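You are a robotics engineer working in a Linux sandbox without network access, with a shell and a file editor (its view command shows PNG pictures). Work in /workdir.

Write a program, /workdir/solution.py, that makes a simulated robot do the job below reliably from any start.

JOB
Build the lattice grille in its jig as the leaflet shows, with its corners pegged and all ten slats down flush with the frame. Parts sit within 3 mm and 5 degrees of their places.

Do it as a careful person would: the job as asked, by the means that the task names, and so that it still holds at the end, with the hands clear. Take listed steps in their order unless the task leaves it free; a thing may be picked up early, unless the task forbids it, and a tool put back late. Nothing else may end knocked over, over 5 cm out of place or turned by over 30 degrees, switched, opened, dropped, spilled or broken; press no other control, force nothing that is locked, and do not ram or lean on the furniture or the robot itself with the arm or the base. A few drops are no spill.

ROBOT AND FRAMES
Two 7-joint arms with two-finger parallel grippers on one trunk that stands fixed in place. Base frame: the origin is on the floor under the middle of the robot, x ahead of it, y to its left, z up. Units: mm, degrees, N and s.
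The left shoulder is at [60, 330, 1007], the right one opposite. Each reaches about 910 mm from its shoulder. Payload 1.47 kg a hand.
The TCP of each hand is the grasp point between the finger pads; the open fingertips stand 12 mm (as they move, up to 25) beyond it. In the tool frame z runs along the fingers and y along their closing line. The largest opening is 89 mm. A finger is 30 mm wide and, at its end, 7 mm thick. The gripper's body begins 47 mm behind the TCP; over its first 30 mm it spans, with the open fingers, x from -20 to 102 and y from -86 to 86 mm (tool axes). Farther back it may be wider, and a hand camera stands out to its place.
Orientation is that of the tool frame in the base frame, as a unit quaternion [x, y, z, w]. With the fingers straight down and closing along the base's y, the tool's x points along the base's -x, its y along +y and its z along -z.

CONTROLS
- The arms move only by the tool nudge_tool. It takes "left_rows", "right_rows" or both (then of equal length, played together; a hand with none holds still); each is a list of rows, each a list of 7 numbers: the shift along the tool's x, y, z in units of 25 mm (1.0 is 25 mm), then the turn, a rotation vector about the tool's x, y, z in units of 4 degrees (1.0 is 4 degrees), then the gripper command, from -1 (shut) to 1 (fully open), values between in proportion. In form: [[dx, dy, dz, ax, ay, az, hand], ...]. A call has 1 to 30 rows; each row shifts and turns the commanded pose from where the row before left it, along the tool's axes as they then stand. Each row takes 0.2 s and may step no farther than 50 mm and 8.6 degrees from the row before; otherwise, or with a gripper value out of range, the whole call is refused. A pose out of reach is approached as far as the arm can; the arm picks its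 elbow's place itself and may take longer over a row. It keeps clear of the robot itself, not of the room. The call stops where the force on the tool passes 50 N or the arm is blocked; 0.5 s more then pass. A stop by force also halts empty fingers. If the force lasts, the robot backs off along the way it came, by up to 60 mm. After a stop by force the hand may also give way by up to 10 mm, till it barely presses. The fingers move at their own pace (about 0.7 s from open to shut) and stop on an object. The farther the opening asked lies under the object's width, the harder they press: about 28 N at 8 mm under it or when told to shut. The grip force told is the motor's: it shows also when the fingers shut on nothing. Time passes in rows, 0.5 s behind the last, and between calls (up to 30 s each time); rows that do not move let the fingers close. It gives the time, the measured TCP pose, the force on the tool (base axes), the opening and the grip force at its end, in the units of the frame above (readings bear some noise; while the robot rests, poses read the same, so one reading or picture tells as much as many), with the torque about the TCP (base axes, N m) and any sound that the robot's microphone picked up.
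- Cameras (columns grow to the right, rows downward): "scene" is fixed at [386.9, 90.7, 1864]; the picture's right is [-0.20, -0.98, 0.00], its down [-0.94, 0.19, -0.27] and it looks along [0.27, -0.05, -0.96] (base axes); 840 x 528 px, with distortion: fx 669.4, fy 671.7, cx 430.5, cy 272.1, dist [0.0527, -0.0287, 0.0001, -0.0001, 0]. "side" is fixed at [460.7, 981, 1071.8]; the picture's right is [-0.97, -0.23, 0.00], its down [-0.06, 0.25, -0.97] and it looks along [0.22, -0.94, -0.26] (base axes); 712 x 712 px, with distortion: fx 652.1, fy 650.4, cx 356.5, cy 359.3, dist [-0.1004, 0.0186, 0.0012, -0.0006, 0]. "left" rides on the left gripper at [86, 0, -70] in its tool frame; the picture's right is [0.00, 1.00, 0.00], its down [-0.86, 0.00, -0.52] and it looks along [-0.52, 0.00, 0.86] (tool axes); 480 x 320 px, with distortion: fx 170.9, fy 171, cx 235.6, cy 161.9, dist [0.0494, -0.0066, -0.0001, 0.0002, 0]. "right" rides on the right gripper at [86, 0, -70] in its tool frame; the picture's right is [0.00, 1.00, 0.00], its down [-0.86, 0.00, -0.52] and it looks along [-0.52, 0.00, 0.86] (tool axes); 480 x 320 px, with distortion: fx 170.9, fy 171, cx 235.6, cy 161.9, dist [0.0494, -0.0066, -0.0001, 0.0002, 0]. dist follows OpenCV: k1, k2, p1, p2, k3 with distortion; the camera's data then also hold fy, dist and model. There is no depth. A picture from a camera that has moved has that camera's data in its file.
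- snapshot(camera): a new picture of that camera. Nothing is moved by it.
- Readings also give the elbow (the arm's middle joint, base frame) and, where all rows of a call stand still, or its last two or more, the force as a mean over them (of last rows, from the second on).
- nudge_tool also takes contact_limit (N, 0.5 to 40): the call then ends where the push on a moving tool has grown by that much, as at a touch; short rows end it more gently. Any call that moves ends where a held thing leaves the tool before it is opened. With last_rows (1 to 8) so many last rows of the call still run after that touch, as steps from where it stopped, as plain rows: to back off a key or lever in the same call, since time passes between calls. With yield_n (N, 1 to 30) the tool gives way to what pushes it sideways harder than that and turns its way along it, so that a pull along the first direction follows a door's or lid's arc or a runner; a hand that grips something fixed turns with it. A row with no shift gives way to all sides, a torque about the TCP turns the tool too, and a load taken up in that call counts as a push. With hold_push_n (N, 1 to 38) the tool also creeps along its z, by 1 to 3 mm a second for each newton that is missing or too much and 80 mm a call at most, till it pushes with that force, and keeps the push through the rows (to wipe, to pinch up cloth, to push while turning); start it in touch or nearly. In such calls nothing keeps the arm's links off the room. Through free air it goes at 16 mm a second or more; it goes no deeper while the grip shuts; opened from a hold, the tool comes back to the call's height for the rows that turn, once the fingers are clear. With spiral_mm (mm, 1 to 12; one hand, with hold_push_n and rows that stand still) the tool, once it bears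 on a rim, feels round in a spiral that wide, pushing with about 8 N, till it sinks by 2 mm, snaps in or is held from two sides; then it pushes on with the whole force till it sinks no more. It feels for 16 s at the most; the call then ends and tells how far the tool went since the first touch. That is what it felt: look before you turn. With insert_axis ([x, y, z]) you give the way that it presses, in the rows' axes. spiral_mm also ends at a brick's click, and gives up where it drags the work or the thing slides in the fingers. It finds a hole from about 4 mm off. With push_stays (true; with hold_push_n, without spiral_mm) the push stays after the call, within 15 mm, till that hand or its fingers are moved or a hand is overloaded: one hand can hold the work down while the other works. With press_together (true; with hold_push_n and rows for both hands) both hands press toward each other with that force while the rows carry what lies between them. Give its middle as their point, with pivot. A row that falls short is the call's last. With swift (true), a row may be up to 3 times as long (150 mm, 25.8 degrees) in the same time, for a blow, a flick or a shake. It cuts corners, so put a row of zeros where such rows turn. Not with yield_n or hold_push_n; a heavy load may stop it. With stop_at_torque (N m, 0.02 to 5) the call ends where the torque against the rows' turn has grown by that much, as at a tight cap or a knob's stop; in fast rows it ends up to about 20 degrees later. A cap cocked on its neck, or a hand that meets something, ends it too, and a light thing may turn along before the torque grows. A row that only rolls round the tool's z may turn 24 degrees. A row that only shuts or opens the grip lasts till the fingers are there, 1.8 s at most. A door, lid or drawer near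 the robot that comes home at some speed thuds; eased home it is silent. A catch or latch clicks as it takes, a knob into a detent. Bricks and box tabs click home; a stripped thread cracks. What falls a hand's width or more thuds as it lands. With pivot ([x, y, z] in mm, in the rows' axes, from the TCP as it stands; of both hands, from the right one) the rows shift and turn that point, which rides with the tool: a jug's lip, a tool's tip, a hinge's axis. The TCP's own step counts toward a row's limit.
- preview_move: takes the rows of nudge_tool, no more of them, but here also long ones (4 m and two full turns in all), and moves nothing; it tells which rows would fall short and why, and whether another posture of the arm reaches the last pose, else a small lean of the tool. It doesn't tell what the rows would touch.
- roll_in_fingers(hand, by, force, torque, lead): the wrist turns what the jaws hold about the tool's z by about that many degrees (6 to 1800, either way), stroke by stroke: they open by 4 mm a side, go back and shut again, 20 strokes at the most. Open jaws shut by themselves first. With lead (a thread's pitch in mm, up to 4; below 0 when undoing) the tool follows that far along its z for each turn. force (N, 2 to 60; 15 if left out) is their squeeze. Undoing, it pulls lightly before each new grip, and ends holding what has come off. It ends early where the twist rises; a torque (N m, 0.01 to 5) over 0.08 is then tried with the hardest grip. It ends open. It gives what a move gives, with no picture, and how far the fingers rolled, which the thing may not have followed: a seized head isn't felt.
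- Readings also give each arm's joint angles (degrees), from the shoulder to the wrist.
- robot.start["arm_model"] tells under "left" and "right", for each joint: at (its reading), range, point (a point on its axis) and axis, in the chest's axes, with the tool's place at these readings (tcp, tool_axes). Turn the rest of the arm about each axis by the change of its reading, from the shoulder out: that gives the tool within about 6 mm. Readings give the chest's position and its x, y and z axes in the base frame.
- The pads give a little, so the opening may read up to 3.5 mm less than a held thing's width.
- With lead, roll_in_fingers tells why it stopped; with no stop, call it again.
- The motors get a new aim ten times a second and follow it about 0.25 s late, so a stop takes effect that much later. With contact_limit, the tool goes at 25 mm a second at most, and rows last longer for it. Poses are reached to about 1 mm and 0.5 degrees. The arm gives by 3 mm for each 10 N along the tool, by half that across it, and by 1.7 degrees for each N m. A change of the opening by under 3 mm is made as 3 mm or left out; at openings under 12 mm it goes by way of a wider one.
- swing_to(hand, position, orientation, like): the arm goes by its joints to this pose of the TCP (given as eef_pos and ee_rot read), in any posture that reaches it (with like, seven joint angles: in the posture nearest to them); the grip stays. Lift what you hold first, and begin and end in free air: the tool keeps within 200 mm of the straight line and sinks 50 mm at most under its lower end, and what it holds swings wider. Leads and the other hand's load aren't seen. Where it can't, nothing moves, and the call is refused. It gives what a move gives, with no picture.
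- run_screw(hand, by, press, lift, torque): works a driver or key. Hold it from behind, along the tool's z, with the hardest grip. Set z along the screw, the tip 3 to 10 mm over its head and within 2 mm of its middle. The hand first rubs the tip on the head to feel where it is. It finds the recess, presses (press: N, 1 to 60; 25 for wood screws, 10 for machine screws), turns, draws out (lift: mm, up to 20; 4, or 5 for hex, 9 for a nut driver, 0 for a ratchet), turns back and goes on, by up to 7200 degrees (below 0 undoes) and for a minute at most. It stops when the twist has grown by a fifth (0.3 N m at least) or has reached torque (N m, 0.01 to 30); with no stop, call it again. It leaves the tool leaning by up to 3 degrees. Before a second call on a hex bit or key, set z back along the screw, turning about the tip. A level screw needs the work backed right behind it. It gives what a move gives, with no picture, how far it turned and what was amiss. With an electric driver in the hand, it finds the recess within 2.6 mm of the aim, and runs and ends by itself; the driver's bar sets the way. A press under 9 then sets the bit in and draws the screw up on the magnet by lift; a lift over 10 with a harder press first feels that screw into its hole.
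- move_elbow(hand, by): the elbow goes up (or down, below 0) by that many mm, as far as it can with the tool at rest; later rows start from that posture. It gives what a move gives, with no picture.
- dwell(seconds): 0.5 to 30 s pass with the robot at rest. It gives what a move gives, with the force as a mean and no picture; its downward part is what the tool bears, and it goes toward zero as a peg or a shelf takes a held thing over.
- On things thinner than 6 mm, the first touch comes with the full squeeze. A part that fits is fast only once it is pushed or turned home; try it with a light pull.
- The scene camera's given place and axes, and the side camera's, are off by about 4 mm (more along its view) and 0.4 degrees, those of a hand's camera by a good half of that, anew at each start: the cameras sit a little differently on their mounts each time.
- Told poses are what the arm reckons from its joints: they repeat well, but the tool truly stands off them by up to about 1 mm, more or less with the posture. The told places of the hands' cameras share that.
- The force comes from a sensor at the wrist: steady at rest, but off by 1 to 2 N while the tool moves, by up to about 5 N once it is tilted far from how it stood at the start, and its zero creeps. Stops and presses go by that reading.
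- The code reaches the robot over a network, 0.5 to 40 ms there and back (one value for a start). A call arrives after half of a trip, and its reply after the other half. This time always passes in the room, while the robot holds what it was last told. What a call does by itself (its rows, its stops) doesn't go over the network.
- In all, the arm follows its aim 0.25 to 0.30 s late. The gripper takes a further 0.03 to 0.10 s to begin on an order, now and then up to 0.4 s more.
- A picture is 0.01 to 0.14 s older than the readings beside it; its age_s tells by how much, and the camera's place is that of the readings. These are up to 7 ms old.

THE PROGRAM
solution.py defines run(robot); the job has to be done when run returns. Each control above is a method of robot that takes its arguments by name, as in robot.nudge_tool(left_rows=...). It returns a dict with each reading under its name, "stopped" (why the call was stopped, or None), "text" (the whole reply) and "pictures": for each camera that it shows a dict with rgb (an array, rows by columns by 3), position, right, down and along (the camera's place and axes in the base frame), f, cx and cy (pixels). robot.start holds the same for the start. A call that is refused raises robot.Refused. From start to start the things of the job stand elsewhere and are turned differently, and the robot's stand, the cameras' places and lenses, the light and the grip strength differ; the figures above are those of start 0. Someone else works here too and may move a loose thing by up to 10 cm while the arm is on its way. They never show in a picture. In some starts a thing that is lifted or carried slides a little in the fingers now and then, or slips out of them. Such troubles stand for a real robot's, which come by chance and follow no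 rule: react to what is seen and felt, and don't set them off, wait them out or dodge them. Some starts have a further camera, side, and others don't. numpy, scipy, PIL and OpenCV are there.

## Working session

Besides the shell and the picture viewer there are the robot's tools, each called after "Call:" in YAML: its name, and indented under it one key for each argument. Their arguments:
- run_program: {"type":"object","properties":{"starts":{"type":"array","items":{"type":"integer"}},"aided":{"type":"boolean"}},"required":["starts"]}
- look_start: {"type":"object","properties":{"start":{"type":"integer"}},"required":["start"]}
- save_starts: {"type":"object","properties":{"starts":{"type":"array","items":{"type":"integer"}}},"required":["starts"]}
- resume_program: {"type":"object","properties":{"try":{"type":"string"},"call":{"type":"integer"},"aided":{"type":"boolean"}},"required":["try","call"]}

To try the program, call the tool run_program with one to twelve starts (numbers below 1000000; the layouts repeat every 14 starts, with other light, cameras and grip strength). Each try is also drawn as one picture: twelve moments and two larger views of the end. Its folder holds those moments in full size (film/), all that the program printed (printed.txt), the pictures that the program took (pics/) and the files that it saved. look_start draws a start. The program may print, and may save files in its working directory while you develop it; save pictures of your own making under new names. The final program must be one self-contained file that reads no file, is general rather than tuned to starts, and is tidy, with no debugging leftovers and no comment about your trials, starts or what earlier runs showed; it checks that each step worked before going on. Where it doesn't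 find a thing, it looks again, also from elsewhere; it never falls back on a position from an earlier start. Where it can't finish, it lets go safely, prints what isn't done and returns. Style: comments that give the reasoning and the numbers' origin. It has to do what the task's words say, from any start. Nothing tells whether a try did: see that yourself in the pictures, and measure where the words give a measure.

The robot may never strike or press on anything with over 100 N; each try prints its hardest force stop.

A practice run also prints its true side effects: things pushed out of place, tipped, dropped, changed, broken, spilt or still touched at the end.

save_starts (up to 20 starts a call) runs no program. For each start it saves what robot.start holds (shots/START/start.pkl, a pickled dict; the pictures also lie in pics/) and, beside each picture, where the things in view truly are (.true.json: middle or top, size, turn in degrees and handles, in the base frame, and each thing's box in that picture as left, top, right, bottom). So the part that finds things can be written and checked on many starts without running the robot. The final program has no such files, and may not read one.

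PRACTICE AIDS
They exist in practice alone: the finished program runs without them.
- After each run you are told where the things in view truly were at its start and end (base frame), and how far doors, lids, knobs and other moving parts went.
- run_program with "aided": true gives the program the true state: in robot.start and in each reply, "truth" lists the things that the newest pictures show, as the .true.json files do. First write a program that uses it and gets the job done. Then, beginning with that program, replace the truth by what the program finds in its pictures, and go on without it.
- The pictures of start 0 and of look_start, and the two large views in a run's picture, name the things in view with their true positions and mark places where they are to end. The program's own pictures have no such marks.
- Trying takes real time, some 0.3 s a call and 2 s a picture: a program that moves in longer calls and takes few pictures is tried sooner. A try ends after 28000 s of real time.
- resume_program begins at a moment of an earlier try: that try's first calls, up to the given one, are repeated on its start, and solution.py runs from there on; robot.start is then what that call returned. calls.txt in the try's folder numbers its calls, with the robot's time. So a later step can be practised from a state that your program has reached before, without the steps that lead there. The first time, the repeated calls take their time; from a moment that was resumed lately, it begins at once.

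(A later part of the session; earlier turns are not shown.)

```bash
cd /workdir/dev; ls; wc -l src/*; cat src/10_geometry.py src/20_shapes.py
```

```text
build.py
crop.py
devkit.py
e1.py
e2.py
e3.py
e4.py
e5.py
e6.py
geo.json
geo.pkl
geo.py
keep.pkl
keep.py
lib.py
mont.py
n.sh
out
rect.py
replay.py
src
src_v1
sub.py
t1.py
t2.py
t3.py
t4.py
t5.py
t6.py
t7.py
t8.py
tab.py
v0.py
worlds.pkl
xlib.py
   74 src/10_geometry.py
  238 src/20_shapes.py
  228 src/30_vision.py
   75 src/40_survey.py
  219 src/50_arm.py
  165 src/60_plan.py
  329 src/70_job.py
 1328 total
import collections
import functools
import itertools

import cv2
import numpy as np
from scipy.ndimage import gaussian_filter1d
from scipy.spatial.transform import Rotation

# ---------------------------------------------------------------------------
# Poses: 4 x 4 matrices in the base frame, mm and degrees
# ---------------------------------------------------------------------------

inv = np.linalg.inv
norm = np.linalg.norm


def step(x=0.0, y=0.0, z=0.0, rx=0.0, ry=0.0, rz=0.0):
    """The pose with this origin and this rotation vector."""
    pose = np.eye(4)
    pose[:3, :3] = cv2.Rodrigues(np.radians([rx, ry, rz]))[0]
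    pose[:3, 3] = x, y, z
    return pose


def between(a, b):
    """The six numbers of the step that leads from a to b, in a's axes."""
    d = inv(a) @ b
    return np.r_[d[:3, 3], Rotation.from_matrix(d[:3, :3]).as_rotvec(degrees=True)]


def apply(pose, points):
    """The points as the pose, or each of a stack of poses, places them."""
    shift = pose[:3, 3] if pose.ndim == 2 else pose[..., None, :3, 3]
    return np.asarray(points) @ pose[..., :3, :3].swapaxes(-1, -2) + shift


def raised(pose, height):
    return step(z=height) @ pose


def stepped(pose, frame, six):
    """The pose after a step that is given in the axes of another frame."""
    return frame @ step(*six) @ inv(frame) @ pose


def heading(vector):
    return np.degrees(np.arctan2(vector[1], vector[0]))


def wrapped(angle):
    return (angle + 180) % 360 - 180


def unit(v):
    return v / np.maximum(norm(v, axis=-1, keepdims=True), 1e-9)


def dot(a, b):
    return (a * b).sum(-1)


def tilt_of(pose):
    return np.degrees(np.arccos(np.clip(pose[..., 2, 2], -1, 1)))


def grid(*axes):
    return np.array(list(itertools.product(*axes)), float)


def row(count, pitch):
    """Evenly spaced places, centred on zero."""
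    return (np.arange(count) - (count - 1) / 2) * pitch


# ---------------------------------------------------------------------------
# The things: sizes were measured by fitting these models to close pictures
# ---------------------------------------------------------------------------

BENCH_Z = 740.0       # the bench top; the jig's fit corrects it
PITCH = 33.4          # from slat to slat, both ways
BAR_WIDTH, BAR_HEIGHT, LAP = 24.0, 28.0, 14.0
SLAT_WIDTH, SLAT_HEIGHT = 8.0, 24.0
NOTCH = 8.8           # so a slat has 0.4 mm of play to each side
RAIL_X, STILE_Y = 91.4, 125.0   # the frame's centre lines in the jig
BOARD, STOP_HEIGHT = 8.8, 9.4
RACK_PITCH, RACK_FLOOR = 38.0, 6.0
PEG_PITCH, PEG_FLOOR, SHANK, SHANK_WIDTH = 46.0, 3.0, 24.0, 7.2

# Colours of upward faces under middling light; only their ratios are used.
(GREEN, OAK, SHADED_OAK, PLY, BLUE, MAPLE, WALNUT, RACK_WOOD, PINE, EBONY, HOLE) = range(11)
COLOURS = np.array([(74, 86, 68), (158, 125, 74), (100, 78, 45), (128, 104, 65), (72, 93, 103),
                    (190, 178, 140), (86, 68, 51), (103, 85, 57), (183, 161, 105), (74, 68, 58),
                    (50, 36, 22)], np.float32)
SIDE_SHADE = 0.55     # upright faces get about half the light
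CIRCLE = np.array([step(rz=angle)[:3, 0] for angle in row(24, 15)])


class Boxes:
    """A shape made of boxes (x0, x1, y0, y1, z0, z1, colour) and bored holes.

    Its origin is the middle of its underside; x runs along its length.
    """

    def __init__(self, name, boxes, holes=(), turns=(0,)):
        self.name, self.holes, self.turns = name, holes, turns
        self.boxes = boxes = np.array(boxes, float)
        self.low, self.high = np.sort(boxes[:, :6].reshape(-1, 3, 2)).transpose(2, 0, 1)
        self.colours = boxes[:, 6].astype(int)
        self.bounds = np.array([self.low.min(0), self.high.max(0)])
        self.size = self.bounds[1] - self.bounds[0]
        self.outline = None

    def contains(self, points, margin=0.0):
        points = points[:, None]
        return ((points > self.low - margin) & (points < self.high + margin)).all(2).any(1)

    def edges(self, eye):
        """Points every 2.5 mm on the outer edges, and the edges' directions."""
        if self.outline is None:
            cuts = [np.unique(np.r_[self.low[:, a], self.high[:, a]].round(3)) for a in range(3)]
            points, directions = [], []
            for a in range(3):
                spots = np.concatenate([(c + d) / 2 + row(int((d - c + 0.5) / 2.5), 2.5)
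                                        for c, d in zip(cuts[a], cuts[a][1:])])
                trial = grid(*[spots if b == a else cuts[b] for b in range(3)])
                around = grid(*[[0] if b == a else [-0.02, 0.02] for b in range(3)])
                # On an outer edge just one of the four quarters around is solid.
                points.append(trial[sum(self.contains(trial + q) for q in around) == 1])
                directions.append(np.tile(np.eye(3)[a], (len(points[-1]), 1)))
            for *centre, radius in self.holes:
                points.append(centre + radius * CIRCLE)
                directions.append(np.cross([0, 0, 1], CIRCLE))
            self.outline = np.vstack(points), np.vstack(directions)
        return self.outline

    def hit(self, eye, rays):
        """Per ray: distance (inf for a miss), normal, colour and a number for the face."""
        a, b = (self.low - eye) / rays[:, None], (self.high - eye) / rays[:, None]
        enter = np.minimum(a, b)
        far = enter.max(2)
        far[(far > np.maximum(a, b).min(2)) | (far < 0)] = np.inf
        each, box = np.arange(len(rays)), far.argmin(1)
        far, axis = far[each, box], enter[each, box].argmax(1)
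        spot = eye + np.minimum(far, 1e4)[:, None] * rays
        colour, face = self.colours[box], 1000 * axis + spot[each, axis].round(1)
        for *centre, radius in self.holes:
            bored = (axis == 2) & (norm(spot - centre, axis=1) < radius)
            colour[bored], face[bored] = HOLE, 3000
        return far, -np.eye(3)[axis] * np.sign(rays), colour, face


class Cones:
    """A round shape made of cone frusta (z0, z1, radius at z0, radius at z1)."""

    def __init__(self, name, cones, colour):
        self.name, self.cones, self.colours = name, cones, [colour]
        self.turns = range(0, 360, 30)
        radius = np.max(np.array(cones)[:, 2:])
        self.bounds = np.array([(-radius, -radius, 0), (radius, radius, cones[-1][1])])
        self.size = self.bounds[1] - self.bounds[0]

    def contains(self, points, margin=0.0):
        out, z = norm(points[:, :2], axis=1) - margin, points[:, 2]
        return np.any([(z > z0 - margin) & (z < z1 + margin) & (out < max(r0, r1))
                       for z0, z1, r0, r1 in self.cones], axis=0)

    def edges(self, eye):
        """Points on the rims and on the flanks' outline as seen from eye."""
        points, directions = [], []
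        for z0, z1, r0, r1 in self.cones:
            for z, r in (z0, r0), (z1, r1):
                points.extend(r * CIRCLE + [0, 0, z])
                directions.extend(np.cross([0, 0, 1], CIRCLE))
            slope = (r1 - r0) / (z1 - z0)
            graze = (r0 + slope * (eye[2] - z0)) / max(norm(eye[:2]), 1e-6)
            if abs(graze) < 1:
                for z, side in grid(np.arange(z0 + 1, z1, 1.5), (-1, 1)):
                    a = np.arctan2(eye[1], eye[0]) + side * np.arccos(graze)
                    r = r0 + slope * (z - z0)
                    points.append((r * np.cos(a), r * np.sin(a), z))
                    directions.append((slope * np.cos(a), slope * np.sin(a), 1))
        return np.array(points), np.array(directions)

    def hit(self, eye, rays):
        """As Boxes.hit."""
        fars, normals = [], []
        for z0, z1, r0, r1 in self.cones:
            for z, r, sign in (z0, r0, -1), (z1, r1, 1):
                far = (z - eye[2]) / rays[:, 2]
                met = norm(eye[:2] + far[:, None] * rays[:, :2], axis=1) < r
                fars.append(np.where(met, far, np.inf))
                normals.append(np.tile([0.0, 0.0, sign], (len(rays), 1)))
            slope = (r1 - r0) / (z1 - z0)
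            r, growth = r0 + slope * (eye[2] - z0), slope * rays[:, 2]
            a = dot(rays[:, :2], rays[:, :2]) - growth ** 2
            b = rays[:, :2] @ eye[:2] - r * growth
            root = b * b - a * (eye[:2] @ eye[:2] - r * r)
            far = (-b - np.sqrt(abs(root))) / a
            spot = eye + far[:, None] * rays
            fars.append(np.where((root > 0) & (spot[:, 2] > z0) & (spot[:, 2] < z1), far, np.inf))
            normals.append(unit(spot * [1, 1, 0]))
        each, face = np.arange(len(rays)), np.argmin(fars, axis=0)
        return (np.array(fars)[face, each], np.array(normals)[face, each],
                np.full(len(rays), self.colours[0]), face)


def teeth(half_length, notches, width=NOTCH):
    """The stretches (from, to) that a row of notches leaves standing."""
    flanks = (row(notches, PITCH)[:, None] + [-width / 2, width / 2]).ravel()
    return np.r_[-half_length, flanks, half_length].reshape(-1, 2)


def frame_bar(name, hole_x, notches, lap_z):
    """A rail or stile: notches on its +y side, a bored half lap at each end."""
    w, shoulder, floor = BAR_WIDTH / 2, hole_x - 12.45, BAR_HEIGHT - SLAT_HEIGHT
    boxes = [(-shoulder, shoulder, -w, 4, 0, BAR_HEIGHT, OAK),
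             (-shoulder, shoulder, 4, w, 0, floor, SHADED_OAK)]
    boxes += [(a, b, 4, w, floor, BAR_HEIGHT, OAK) for a, b in teeth(shoulder, notches)]
    boxes += [(s * shoulder, s * (hole_x + w), -w, w, lap_z, lap_z + LAP, OAK) for s in (-1, 1)]
    holes = [(s * hole_x, 0, z, 4.1) for s in (-1, 1) for z in (lap_z, lap_z + LAP)]
    return Boxes(name, boxes, holes)


def slat(name, half_length, notches, width, comb_z, colour):
    """A slat, notched through the half of its height that begins at comb_z."""
    w, half = SLAT_WIDTH / 2, SLAT_HEIGHT / 2
    boxes = [(-half_length, half_length, -w, w, half - comb_z, SLAT_HEIGHT - comb_z, colour)]
    boxes += [(a, b, -w, w, comb_z, comb_z + half, colour)
              for a, b in teeth(half_length, notches, width)]
    return Boxes(name, boxes, turns=(0, 180))


def loaded(rack, part, count):
    """A rack with its slats as one shape: the row is easier to find than any one of them."""
    slats = [part.boxes + [0, 0, y, y, RACK_FLOOR, RACK_FLOOR, 0] for y in row(count, RACK_PITCH)]
    return Boxes(rack.name, np.vstack([rack.boxes] + slats), turns=rack.turns)


RAIL = frame_bar("rail", STILE_Y, 6, 0)
STILE = frame_bar("stile", RAIL_X, 4, LAP)
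MAPLE_SLAT = slat("maple slat", 86.8, 4, NOTCH, SLAT_HEIGHT / 2, MAPLE)
WALNUT_SLAT = slat("walnut slat", 120.3, 6, 9.0, 0, WALNUT)
PEG = Cones("peg", [(0, 1.5, 2.4, 3.6), (1.5, SHANK, 3.6, 3.6), (SHANK, 36, 7.4, 6.2)], EBONY)
PEG_BLOCK = Boxes("peg block", [(-88, 88, -17.1, 17.1, 0, 27, PINE)], turns=(0, 180))
MAPLE_RACK = Boxes("maple rack", [(-52, 52, -109, 109, 0, 13.6, RACK_WOOD)], turns=(0, 180))
WALNUT_RACK = Boxes("walnut rack", [(-62, 62, -71, 71, 0, 13.6, RACK_WOOD)], turns=(0, 180))
JIG = Boxes("jig", [(-121.9, 121.9, -155.5, 155.5, 0, BOARD, PLY)] + [
    (a * x0, a * x1, b * y0, b * y1, BOARD, BOARD + STOP_HEIGHT, BLUE)
    for a, b in grid((-1, 1), (-1, 1))
    for x0, x1, y0, y1 in [(104.6, 117.7, 94, 138.1), (74.6, 117.7, 138.1, 151.3),
                           (67.9, 78.7, 58.1, 75.5)]], turns=(0, 180))
BENCH = Boxes("bench", [(-3000, 3000, -3000, 3000, -30, 0, GREEN)])


def finger_length(gap):
    """How far the tips stand beyond the TCP, from touching the bench at these openings."""
    return np.interp(gap, [0, 24, 40, 60, 89], [25.0, 25.4, 24.3, 21.3, 12.5])


@functools.cache
def gripper_shape(gap, margin, camera=True):
    """Pads, their backs, links, housing and camera, in tool axes, grown by margin."""
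    tip, pad = finger_length(gap), gap / 2
    fingers = [(15.5, pad, pad + 7, tip - 40, tip - 3), (12, pad, pad + 7, tip - 3, tip),
               (8.5, pad, pad + 13.5, tip - 42, tip - 7.5), (15, pad, pad + 20, tip - 50, tip - 38),
               (15, min(pad, 12), pad + 32, -60, tip - 47), (9, pad, 54 + 0.36 * gap, -65, tip - 56)]
    boxes = [(-x, x, *sorted([s * y0, s * y1]), z0, z1)
             for x, y0, y1, z0, z1 in fingers for s in (-1, 1)]
    boxes += [(-22, 22, -54, 54, -70, -45), (-37, 33, -56, 56, -150, -62)]
    boxes += [(33, 102, -22, 22, -110, -47)] * camera
    return Boxes("gripper", [(*box + margin * np.tile([-1, 1], 3), HOLE) for box in boxes])


class Thing:
    """A shape and where it is believed to be."""

    def __init__(self, shape, pose):
        self.shape, self.pose = shape, pose
        self.pivot = None     # while it is held: the frame between the pads, in its own

    def at(self, *point):
        return apply(self.pose, point)

    def corners(self):
        return apply(self.pose, grid(*self.shape.bounds.T))

    @property
    def centre(self):
        return self.at(*self.shape.bounds.mean(0))

    @property
    def axis(self):
        """The direction of its length."""
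        return self.pose[:3, 2 if self.shape is PEG else 0]

    @property
    def frame(self):
        """The axes in which it shifts and turns: the grip's, or else level ones along it."""
        if self.pivot is None:
            return step(*self.centre, rz=heading(self.axis))
        return self.pose @ self.pivot

    def touches(self, others, margin):
        """Whether it comes within margin of any of the others."""
        def enters(a, b):
            points = apply(inv(b.pose) @ a.pose, a.shape.edges(np.zeros(3))[0])
            low, high = b.shape.bounds + [[-margin], [margin]]
            return b.shape.contains(points[((points > low) & (points < high)).all(1)], margin).any()

        return any(enters(self, other) or other.shape is not BENCH and enters(other, self)
                   for other in others)
```

```bash
cd /workdir/dev; cat src/30_vision.py src/40_survey.py
```

```text
# ---------------------------------------------------------------------------
# Seeing: the models' edges are laid over a picture and drawn onto its edges
# ---------------------------------------------------------------------------

# Log colours are mixed into brightness, red against green and green against
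# blue. Hue counts more, because the shading of a face is only roughly known.
TONE_MIX = np.array([[0.25, 0.3, 0.15], [1.6, -1.6, 0.0], [0.0, 1.0, -1.0]], np.float32)
DEEP_SHADOW = 0.55    # in tone: the board between the slats has 0.4 of its brightness
BEVEL = 0.35
EDGE_SIGMA = 0.6      # px; three times the scatter, as neighbours' errors are alike


def tone(rgb):
    """Colour in a form whose differences don't depend on exposure or colour cast."""
    return np.log(np.maximum(rgb, 0) + 10) @ TONE_MIX.T


def cast(things, eye, rays):
    """What each ray meets first: distance, number of the thing, face, upness and colour."""
    far, who = np.full(len(rays), 1e5), np.full(len(rays), -1)
    face, up, colour = np.zeros(len(rays)), np.ones(len(rays)), np.zeros(len(rays), int)
    for number, thing in enumerate(things):
        origin, local = apply(inv(thing.pose), eye), rays @ thing.pose[:3, :3] + 1e-12
        a, b = (thing.shape.bounds[:, None] - origin) / local
        leave = np.maximum(a, b).min(1)
        some = np.flatnonzero((np.minimum(a, b).max(1) < np.minimum(leave, far)) & (leave > 0))
        if len(some):
            distance, normal, paint, side = thing.shape.hit(origin, local[some])
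            first = distance < far[some]
            some = some[first]
            far[some], who[some], face[some] = distance[first], number, side[first]
            up[some], colour[some] = normal[first] @ thing.pose[2, :3], paint[first]
    return far, who, face, up, colour


class Offset:
    """A small unknown correction of a camera's pose; fit() treats it as it does a thing."""

    def __init__(self):
        self.pose = np.eye(4)

    @property
    def frame(self):
        return self.pose


class View:
    """A picture. mount corrects its camera's told pose, slop the arm's error in this posture."""

    def __init__(self, picture, mount):
        self.rgb = picture["rgb"].astype(np.float32)
        self.matrix = np.array([[picture["f"], 0, picture["cx"]],
                                [0, picture.get("fy", picture["f"]), picture["cy"]], [0, 0, 1]])
        self.distortion = np.array(picture.get("dist", np.zeros(5)), float)
        self.told = step(*picture["position"])
        axes = np.c_[picture["right"], picture["down"], picture["along"]]
        self.told[:3, :3] = Rotation.from_matrix(axes).as_matrix()
        self.mount, self.slop = mount, Offset()
        self.screens = []     # parts of the robot that stand in the picture

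    @property
    def pose(self):
        return self.told @ self.mount.pose @ self.slop.pose

    def project(self, points):
        local = apply(inv(self.pose), points)
        x, y = np.moveaxis(local[..., :2] / np.maximum(local[..., 2:], 1e-3), -1, 0)
        k1, k2, p1, p2, k3 = self.distortion
        r2 = np.minimum(x * x + y * y, 4)    # the polynomial holds only inside the picture
        k = 1 + r2 * (k1 + r2 * (k2 + r2 * k3))
        bent = np.stack([x * k + 2 * p1 * x * y + p2 * (r2 + 2 * x * x),
                         y * k + 2 * p2 * x * y + p1 * (r2 + 2 * y * y)], -1)
        return bent * self.matrix.diagonal()[:2] + self.matrix[:2, 2]

    def rays(self, pixels):
        flat = cv2.undistortPointsIter(pixels.reshape(-1, 1, 2), self.matrix, self.distortion,
                                       None, None, (cv2.TERM_CRITERIA_COUNT, 12, 0))[:, 0]
        return unit(np.c_[flat, np.ones(len(flat))]) @ self.pose[:3, :3].T

    def shows(self, pixels, border=5):
        return ((pixels > border) & (pixels < np.array(self.rgb.shape[1::-1]) - border - 1)).all(-1)

    def flow(self, points, pose):
        """Pixels that points move per mm or degree of a step of pose: points x 6 x 2."""
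        here, local = self.project(points), apply(inv(pose), points)
        return np.stack([self.project(apply(pose @ step(*small), local)) - here
                         for small in 0.01 * np.eye(6)], 1) / 0.01


def sample(image, pixels, how=cv2.INTER_LINEAR):
    spots = pixels.reshape(len(pixels), -1, 2).astype(np.float32)
    return cv2.remap(image, spots, None, how).reshape(*pixels.shape[:-1], -1)


class Outline:
    """The edge points of a thing that a view should show, and the change of tone across each."""

    def __init__(self, view, thing, others):
        self.view = view
        eye = view.pose[:3, 3]
        points, directions = thing.shape.edges(apply(inv(thing.pose), eye))
        points = apply(thing.pose, points)
        pixels = view.project(points)
        along = view.project(points + directions @ thing.pose[:3, :3].T) - pixels
        depth = norm(points - eye, axis=1)
        # Edges seen nearly end on have no clear direction.
        keep = view.shows(pixels) & (norm(along, axis=1) * depth > 0.35 * view.matrix[0, 0])
        points, pixels, along, depth = points[keep], pixels[keep], unit(along[keep]), depth[keep]
        across, change = along[:, ::-1] * [-1, 1], np.zeros((0, 3))
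        keep = np.zeros(0, bool)
        if len(points):
            # Rays just beside the edge tell whether it is in sight; rays 2 px
            # off tell whether another edge lies near enough to blur into it.
            beside = pixels[:, None] + across[:, None] * np.array([[-2], [-0.05], [0.05], [2]])
            scene = [thing] + view.screens + [other for other in others if other is not thing]
            far, who, face, up, colour = (
                a.reshape(-1, 4) for a in cast(scene, eye, view.rays(beside)))
            face = face + 1e4 * who
            shade = np.interp(up, [0.2, 0.8], [SIDE_SHADE, 1])
            tones = tone(COLOURS[colour] * shade[..., None])
            change = tones[:, 2] - tones[:, 1]
            # Floors and flanks may lie in deep shadow: count only on the
            # difference in brightness that is there either way.
            floor = np.isin(colour, [GREEN, PLY, RACK_WOOD])
            dim = DEEP_SHADOW * (floor | (up < 0.5))
            change[:, 0] = np.clip(0, change[:, 0] - dim[:, 2], change[:, 0] + dim[:, 1])
            on_edge = abs(far[:, 1:3] - depth[:, None]) < 1.5
            own = who[:, 1:3] == 0
            if thing.shape is WALNUT_SLAT:
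                # Its dark bevel doesn't show against a floor, so there it looks narrower.
                inward = -np.diff(1.0 * floor[:, 1:3]) * across
                pixels = pixels + inward * BEVEL * view.matrix[0, 0] / depth[:, None]
            if thing.shape is PEG:
                # It is so dark that nothing shows but its silhouette.
                face[who == 0], lost = 0, own.all(1)
            else:
                # Where a face stands on another thing, the edge is lost in shadow.
                lost = on_edge.all(1) & ~own.all(1) & (own & (up[:, 1:3] < 0.5)).any(1)
            keep = ((on_edge & own).any(1) & (far[:, 1:3].min(1) > depth - 1.5) & ~lost
                    & (face[:, 0] == face[:, 1]) & (face[:, 2] == face[:, 3])
                    & ~((who > 0) & (who <= len(view.screens))).any(1)
                    & (norm(change, axis=1) > 0.12))
        self.points, self.pixels, self.change = points[keep], pixels[keep], change[keep]
        self.along, self.across = along[keep], across[keep]

    def __len__(self):
        return len(self.points)

    def measure(self, reach):
        """Per point: how many pixels across the true edge lies, and whether one was found."""
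        ticks = np.arange(-reach - 2, reach + 2.01, 0.25)
        spots = (self.pixels[:, None, None] + self.across[:, None, None] * ticks[:, None, None]
                 + self.along[:, None, None] * row(3, 1.0)[:, None])
        profile = sample(self.view.rgb, spots, cv2.INTER_CUBIC).mean(2)
        steep = norm(gaussian_filter1d(profile, 2.8, axis=1, order=1), axis=2)
        tones = tone(gaussian_filter1d(profile, 2.0, axis=1))
        seen = tones[:, 14:-2] - tones[:, 2:-14]      # over 1.5 px to each side
        share = dot(seen, self.change[:, None]) / dot(self.change, self.change)[:, None]
        before, here, after = steep[:, 7:-9], steep[:, 8:-8], steep[:, 9:-7]
        ticks = ticks[8:-8]
        worth = ((here >= before) & (here > after) & (share > 0.25)) * np.minimum(share, 1)
        worth = worth * np.sqrt(here)
        each, best = np.arange(len(self)), (worth * np.exp(-(ticks / reach) ** 2)).argmax(1)
        peak = 0.125 * (before - after) / np.minimum(before - 2 * here + after, -1e-6)
        return ticks[best] + np.clip(peak[each, best], -0.2, 0.2), worth[each, best] > 0

    def agreement(self):
        """The share of these points at which the picture has the expected edge."""
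        if len(self) < 8:
            return 0.0
        miss, found = self.measure(1.5)
        return float(np.mean(found & (abs(miss) < 1)))


def search(view, thing, others, steps):
    """Move the thing by that one of the steps after which its outline fits best."""
    outline = Outline(view, thing, others)
    if len(outline) < 8:
        return
    # Edges along the thing are many and those across it few; both get the same say.
    flow = view.flow(outline.points, thing.frame)
    crosswise = abs(dot(unit(flow[:, 0]), outline.across)) > 0.5
    some = np.concatenate([kind[::len(kind) // 90 + 1] for kind in
                           (np.flatnonzero(crosswise), np.flatnonzero(~crosswise))])
    spots = outline.pixels[some] + np.einsum("sk,pkc->spc", steps, flow[some], optimize=True)
    tones, side = tone(cv2.GaussianBlur(view.rgb, (0, 0), 0.8)), 1.5 * outline.across[some]
    change = outline.change[some].astype(np.float32)
    share = dot(sample(tones, spots + side) - sample(tones, spots - side), change)
    score = (np.clip(share / dot(change, change), -0.3, 0.8) * view.shows(spots)).mean(1)
    # Among equals, the smallest step wins.
    score -= 0.01 * norm(steps / (abs(steps).max(0) + 1e-9), axis=1)
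    thing.pose = stepped(thing.pose, thing.frame, steps[score.argmax()])


def fit(views, things, others, slack, reaches=(2.5, 1.5)):
    """Robust least squares on the edges of things, which others may hide.

    slack maps each thing or camera offset that may change to how far its six
    numbers may be off (one sigma). Each round seeks edges within its reach.
    """
    free = list(slack)
    gone = np.zeros(6 * len(free))
    stiffness = np.maximum(np.concatenate([slack[item] for item in free]), 1e-3) ** -2.0
    for reach in reaches:
        slopes, misses = [np.zeros((0, 6 * len(free)))], [np.zeros(0)]
        for view, thing in itertools.product(views, things):
            outline = Outline(view, thing, others)
            if len(outline):
                miss, found = outline.measure(reach)
                slope = np.zeros((len(outline), len(free), 6))
                for item, pose, sign in ((thing, thing.frame, 1), (view.mount, view.pose, -1),
                                         (view.slop, view.pose, -1)):
                    if item in slack:
                        slope[:, free.index(item)] = sign * dot(view.flow(outline.points, pose),
                                                                outline.across[:, None])
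                slopes.append(slope[found].reshape(-1, 6 * len(free)))
                misses.append(miss[found])
        slope, miss = np.vstack(slopes), np.concatenate(misses)
        change = np.zeros(len(gone))
        for scale in reach, reach / 2, 0.75, 0.75:
            weight = (1 + ((miss - slope @ change) / scale) ** 2) ** -2 / EDGE_SIGMA ** 2
            change = np.linalg.solve((slope.T * weight) @ slope + np.diag(stiffness),
                                     (slope.T * weight) @ miss - stiffness * gone)
        gone += change
        for item, small in zip(free, change.reshape(-1, 6)):
            item.pose = stepped(item.pose, item.frame, small)


# ---------------------------------------------------------------------------
# Finding things anywhere on the bench in the scene camera's picture
# ---------------------------------------------------------------------------

CELL = 2.0            # mm; about a pixel of the scene camera
MAP_X, MAP_Y = np.arange(470, 1080, CELL), np.arange(-600, 700, CELL)   # all the arms can reach
FLAT = np.array([1, 1, 0, 0, 0, 1])    # the steps that a thing lying on the bench can make


def likeness(view, colour, height):
    """A map of the bench from above: how much the level at this height looks like the colour."""
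    pixels = view.project(grid(MAP_X, MAP_Y, [height])).reshape(len(MAP_X), len(MAP_Y), 2)
    tones = tone(sample(view.rgb, pixels))
    # The green top fills most of the map and serves as the grey card.
    seen = tones[view.shows(pixels)]
    green = np.median(seen[seen[:, 1] < np.percentile(seen[:, 1], 45)], axis=0)
    miss = tones - green - (tone(COLOURS[colour]) - tone(COLOURS[GREEN]))
    return np.exp(-dot(miss, miss) / (2 * 0.13 ** 2)).astype(np.float32)


def candidates(view, thing, others, count):
    """The best few poses, shifted and turned on the bench, at which the thing's top shows."""
    stance = step(*-thing.pose[:2, 3], 0) @ thing.pose
    stance = step(rz=-heading(stance[:3, 0])) @ stance
    corners = Thing(thing.shape, stance).corners()
    top, radius = corners[:, 2].max(), norm(corners[:, :2], axis=1).max()
    like = likeness(view, thing.shape.colours[-1], top)
    eye = view.pose[:3, 3]
    for other in others:
        shadow = other.corners()
        if shadow[:, 2].max() > top - 8:
            shadow = eye + (shadow - eye) * (top - eye[2]) / (shadow[:, 2:] - eye[2])
            cells = (shadow[:, 1::-1] - [MAP_Y[0], MAP_X[0]]) / CELL
            cv2.fillConvexPoly(like, cv2.convexHull(cells.round().astype(np.int32)), 0)
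    ticks = row(2 * int(radius / CELL) + 13, CELL)
    level = top - (18 if thing.shape is RAIL else 5)    # a rail's low laps look like its top
    face = thing.shape.contains(apply(inv(stance), grid(ticks, ticks, [level])))
    face = face.reshape(len(ticks), -1).astype(np.float32)
    rim = cv2.dilate(face, np.ones((11, 11))) - face
    # The colour should fill the face and stop at its rim. The ends count
    # most, as they alone tell a rail from a stile.
    face, rim = (part * (1 + 6 * (ticks[:, None] / radius) ** 4) for part in (face, rim))
    pattern = (face / face.sum() - rim / rim.sum()).astype(np.float32)
    best, best_yaw = np.full(like.shape, -1.0), np.zeros(like.shape)
    for yaw in range(0, 180, 3):
        turn = cv2.getRotationMatrix2D((len(ticks) // 2,) * 2, yaw, 1)
        score = cv2.filter2D(like, -1, cv2.warpAffine(pattern, turn, pattern.shape),
                             borderType=cv2.BORDER_CONSTANT)
        best_yaw[score > best], best = yaw, np.maximum(score, best)
    for _ in range(count):
        i, j = np.unravel_index(best.argmax(), best.shape)
        pose = step(MAP_X[i], MAP_Y[j], rz=best_yaw[i, j])
        yield pose @ stance, best[i, j]
        cells = (apply(pose, corners * 1.5)[:, 1::-1] - [MAP_Y[0], MAP_X[0]]) / CELL
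        cv2.fillConvexPoly(best, cv2.convexHull(cells.round().astype(np.int32)), -1)


def find(view, thing, others):
    """Look for the thing all over the bench, others left aside. True if it was found."""
    trials = []
    for pose, score in candidates(view, thing, others, 3):
        for turn in (0,) if 180 in thing.shape.turns else (0, 180):
            trial = Thing(thing.shape, pose @ step(rz=turn))
            search(view, trial, others, grid(row(9, 1.5), row(5, 1.5), [0], [0], [0], row(5, 0.8)))
            fit([view], [trial], others, {trial: 3 * FLAT})
            trials.append((score + Outline(view, trial, others).agreement(), trial.pose))
    print('   ', thing.shape.name, np.array([t[0] for t in trials])) if VERBOSE else 0  #DEV
    worth, pose = max(trials, key=lambda trial: trial[0])
    thing.worth = [t[0] for t in trials] #DEV
    if worth > 0.8:
        thing.pose = pose
    return worth > 0.8

VERBOSE = False  #DEV
```

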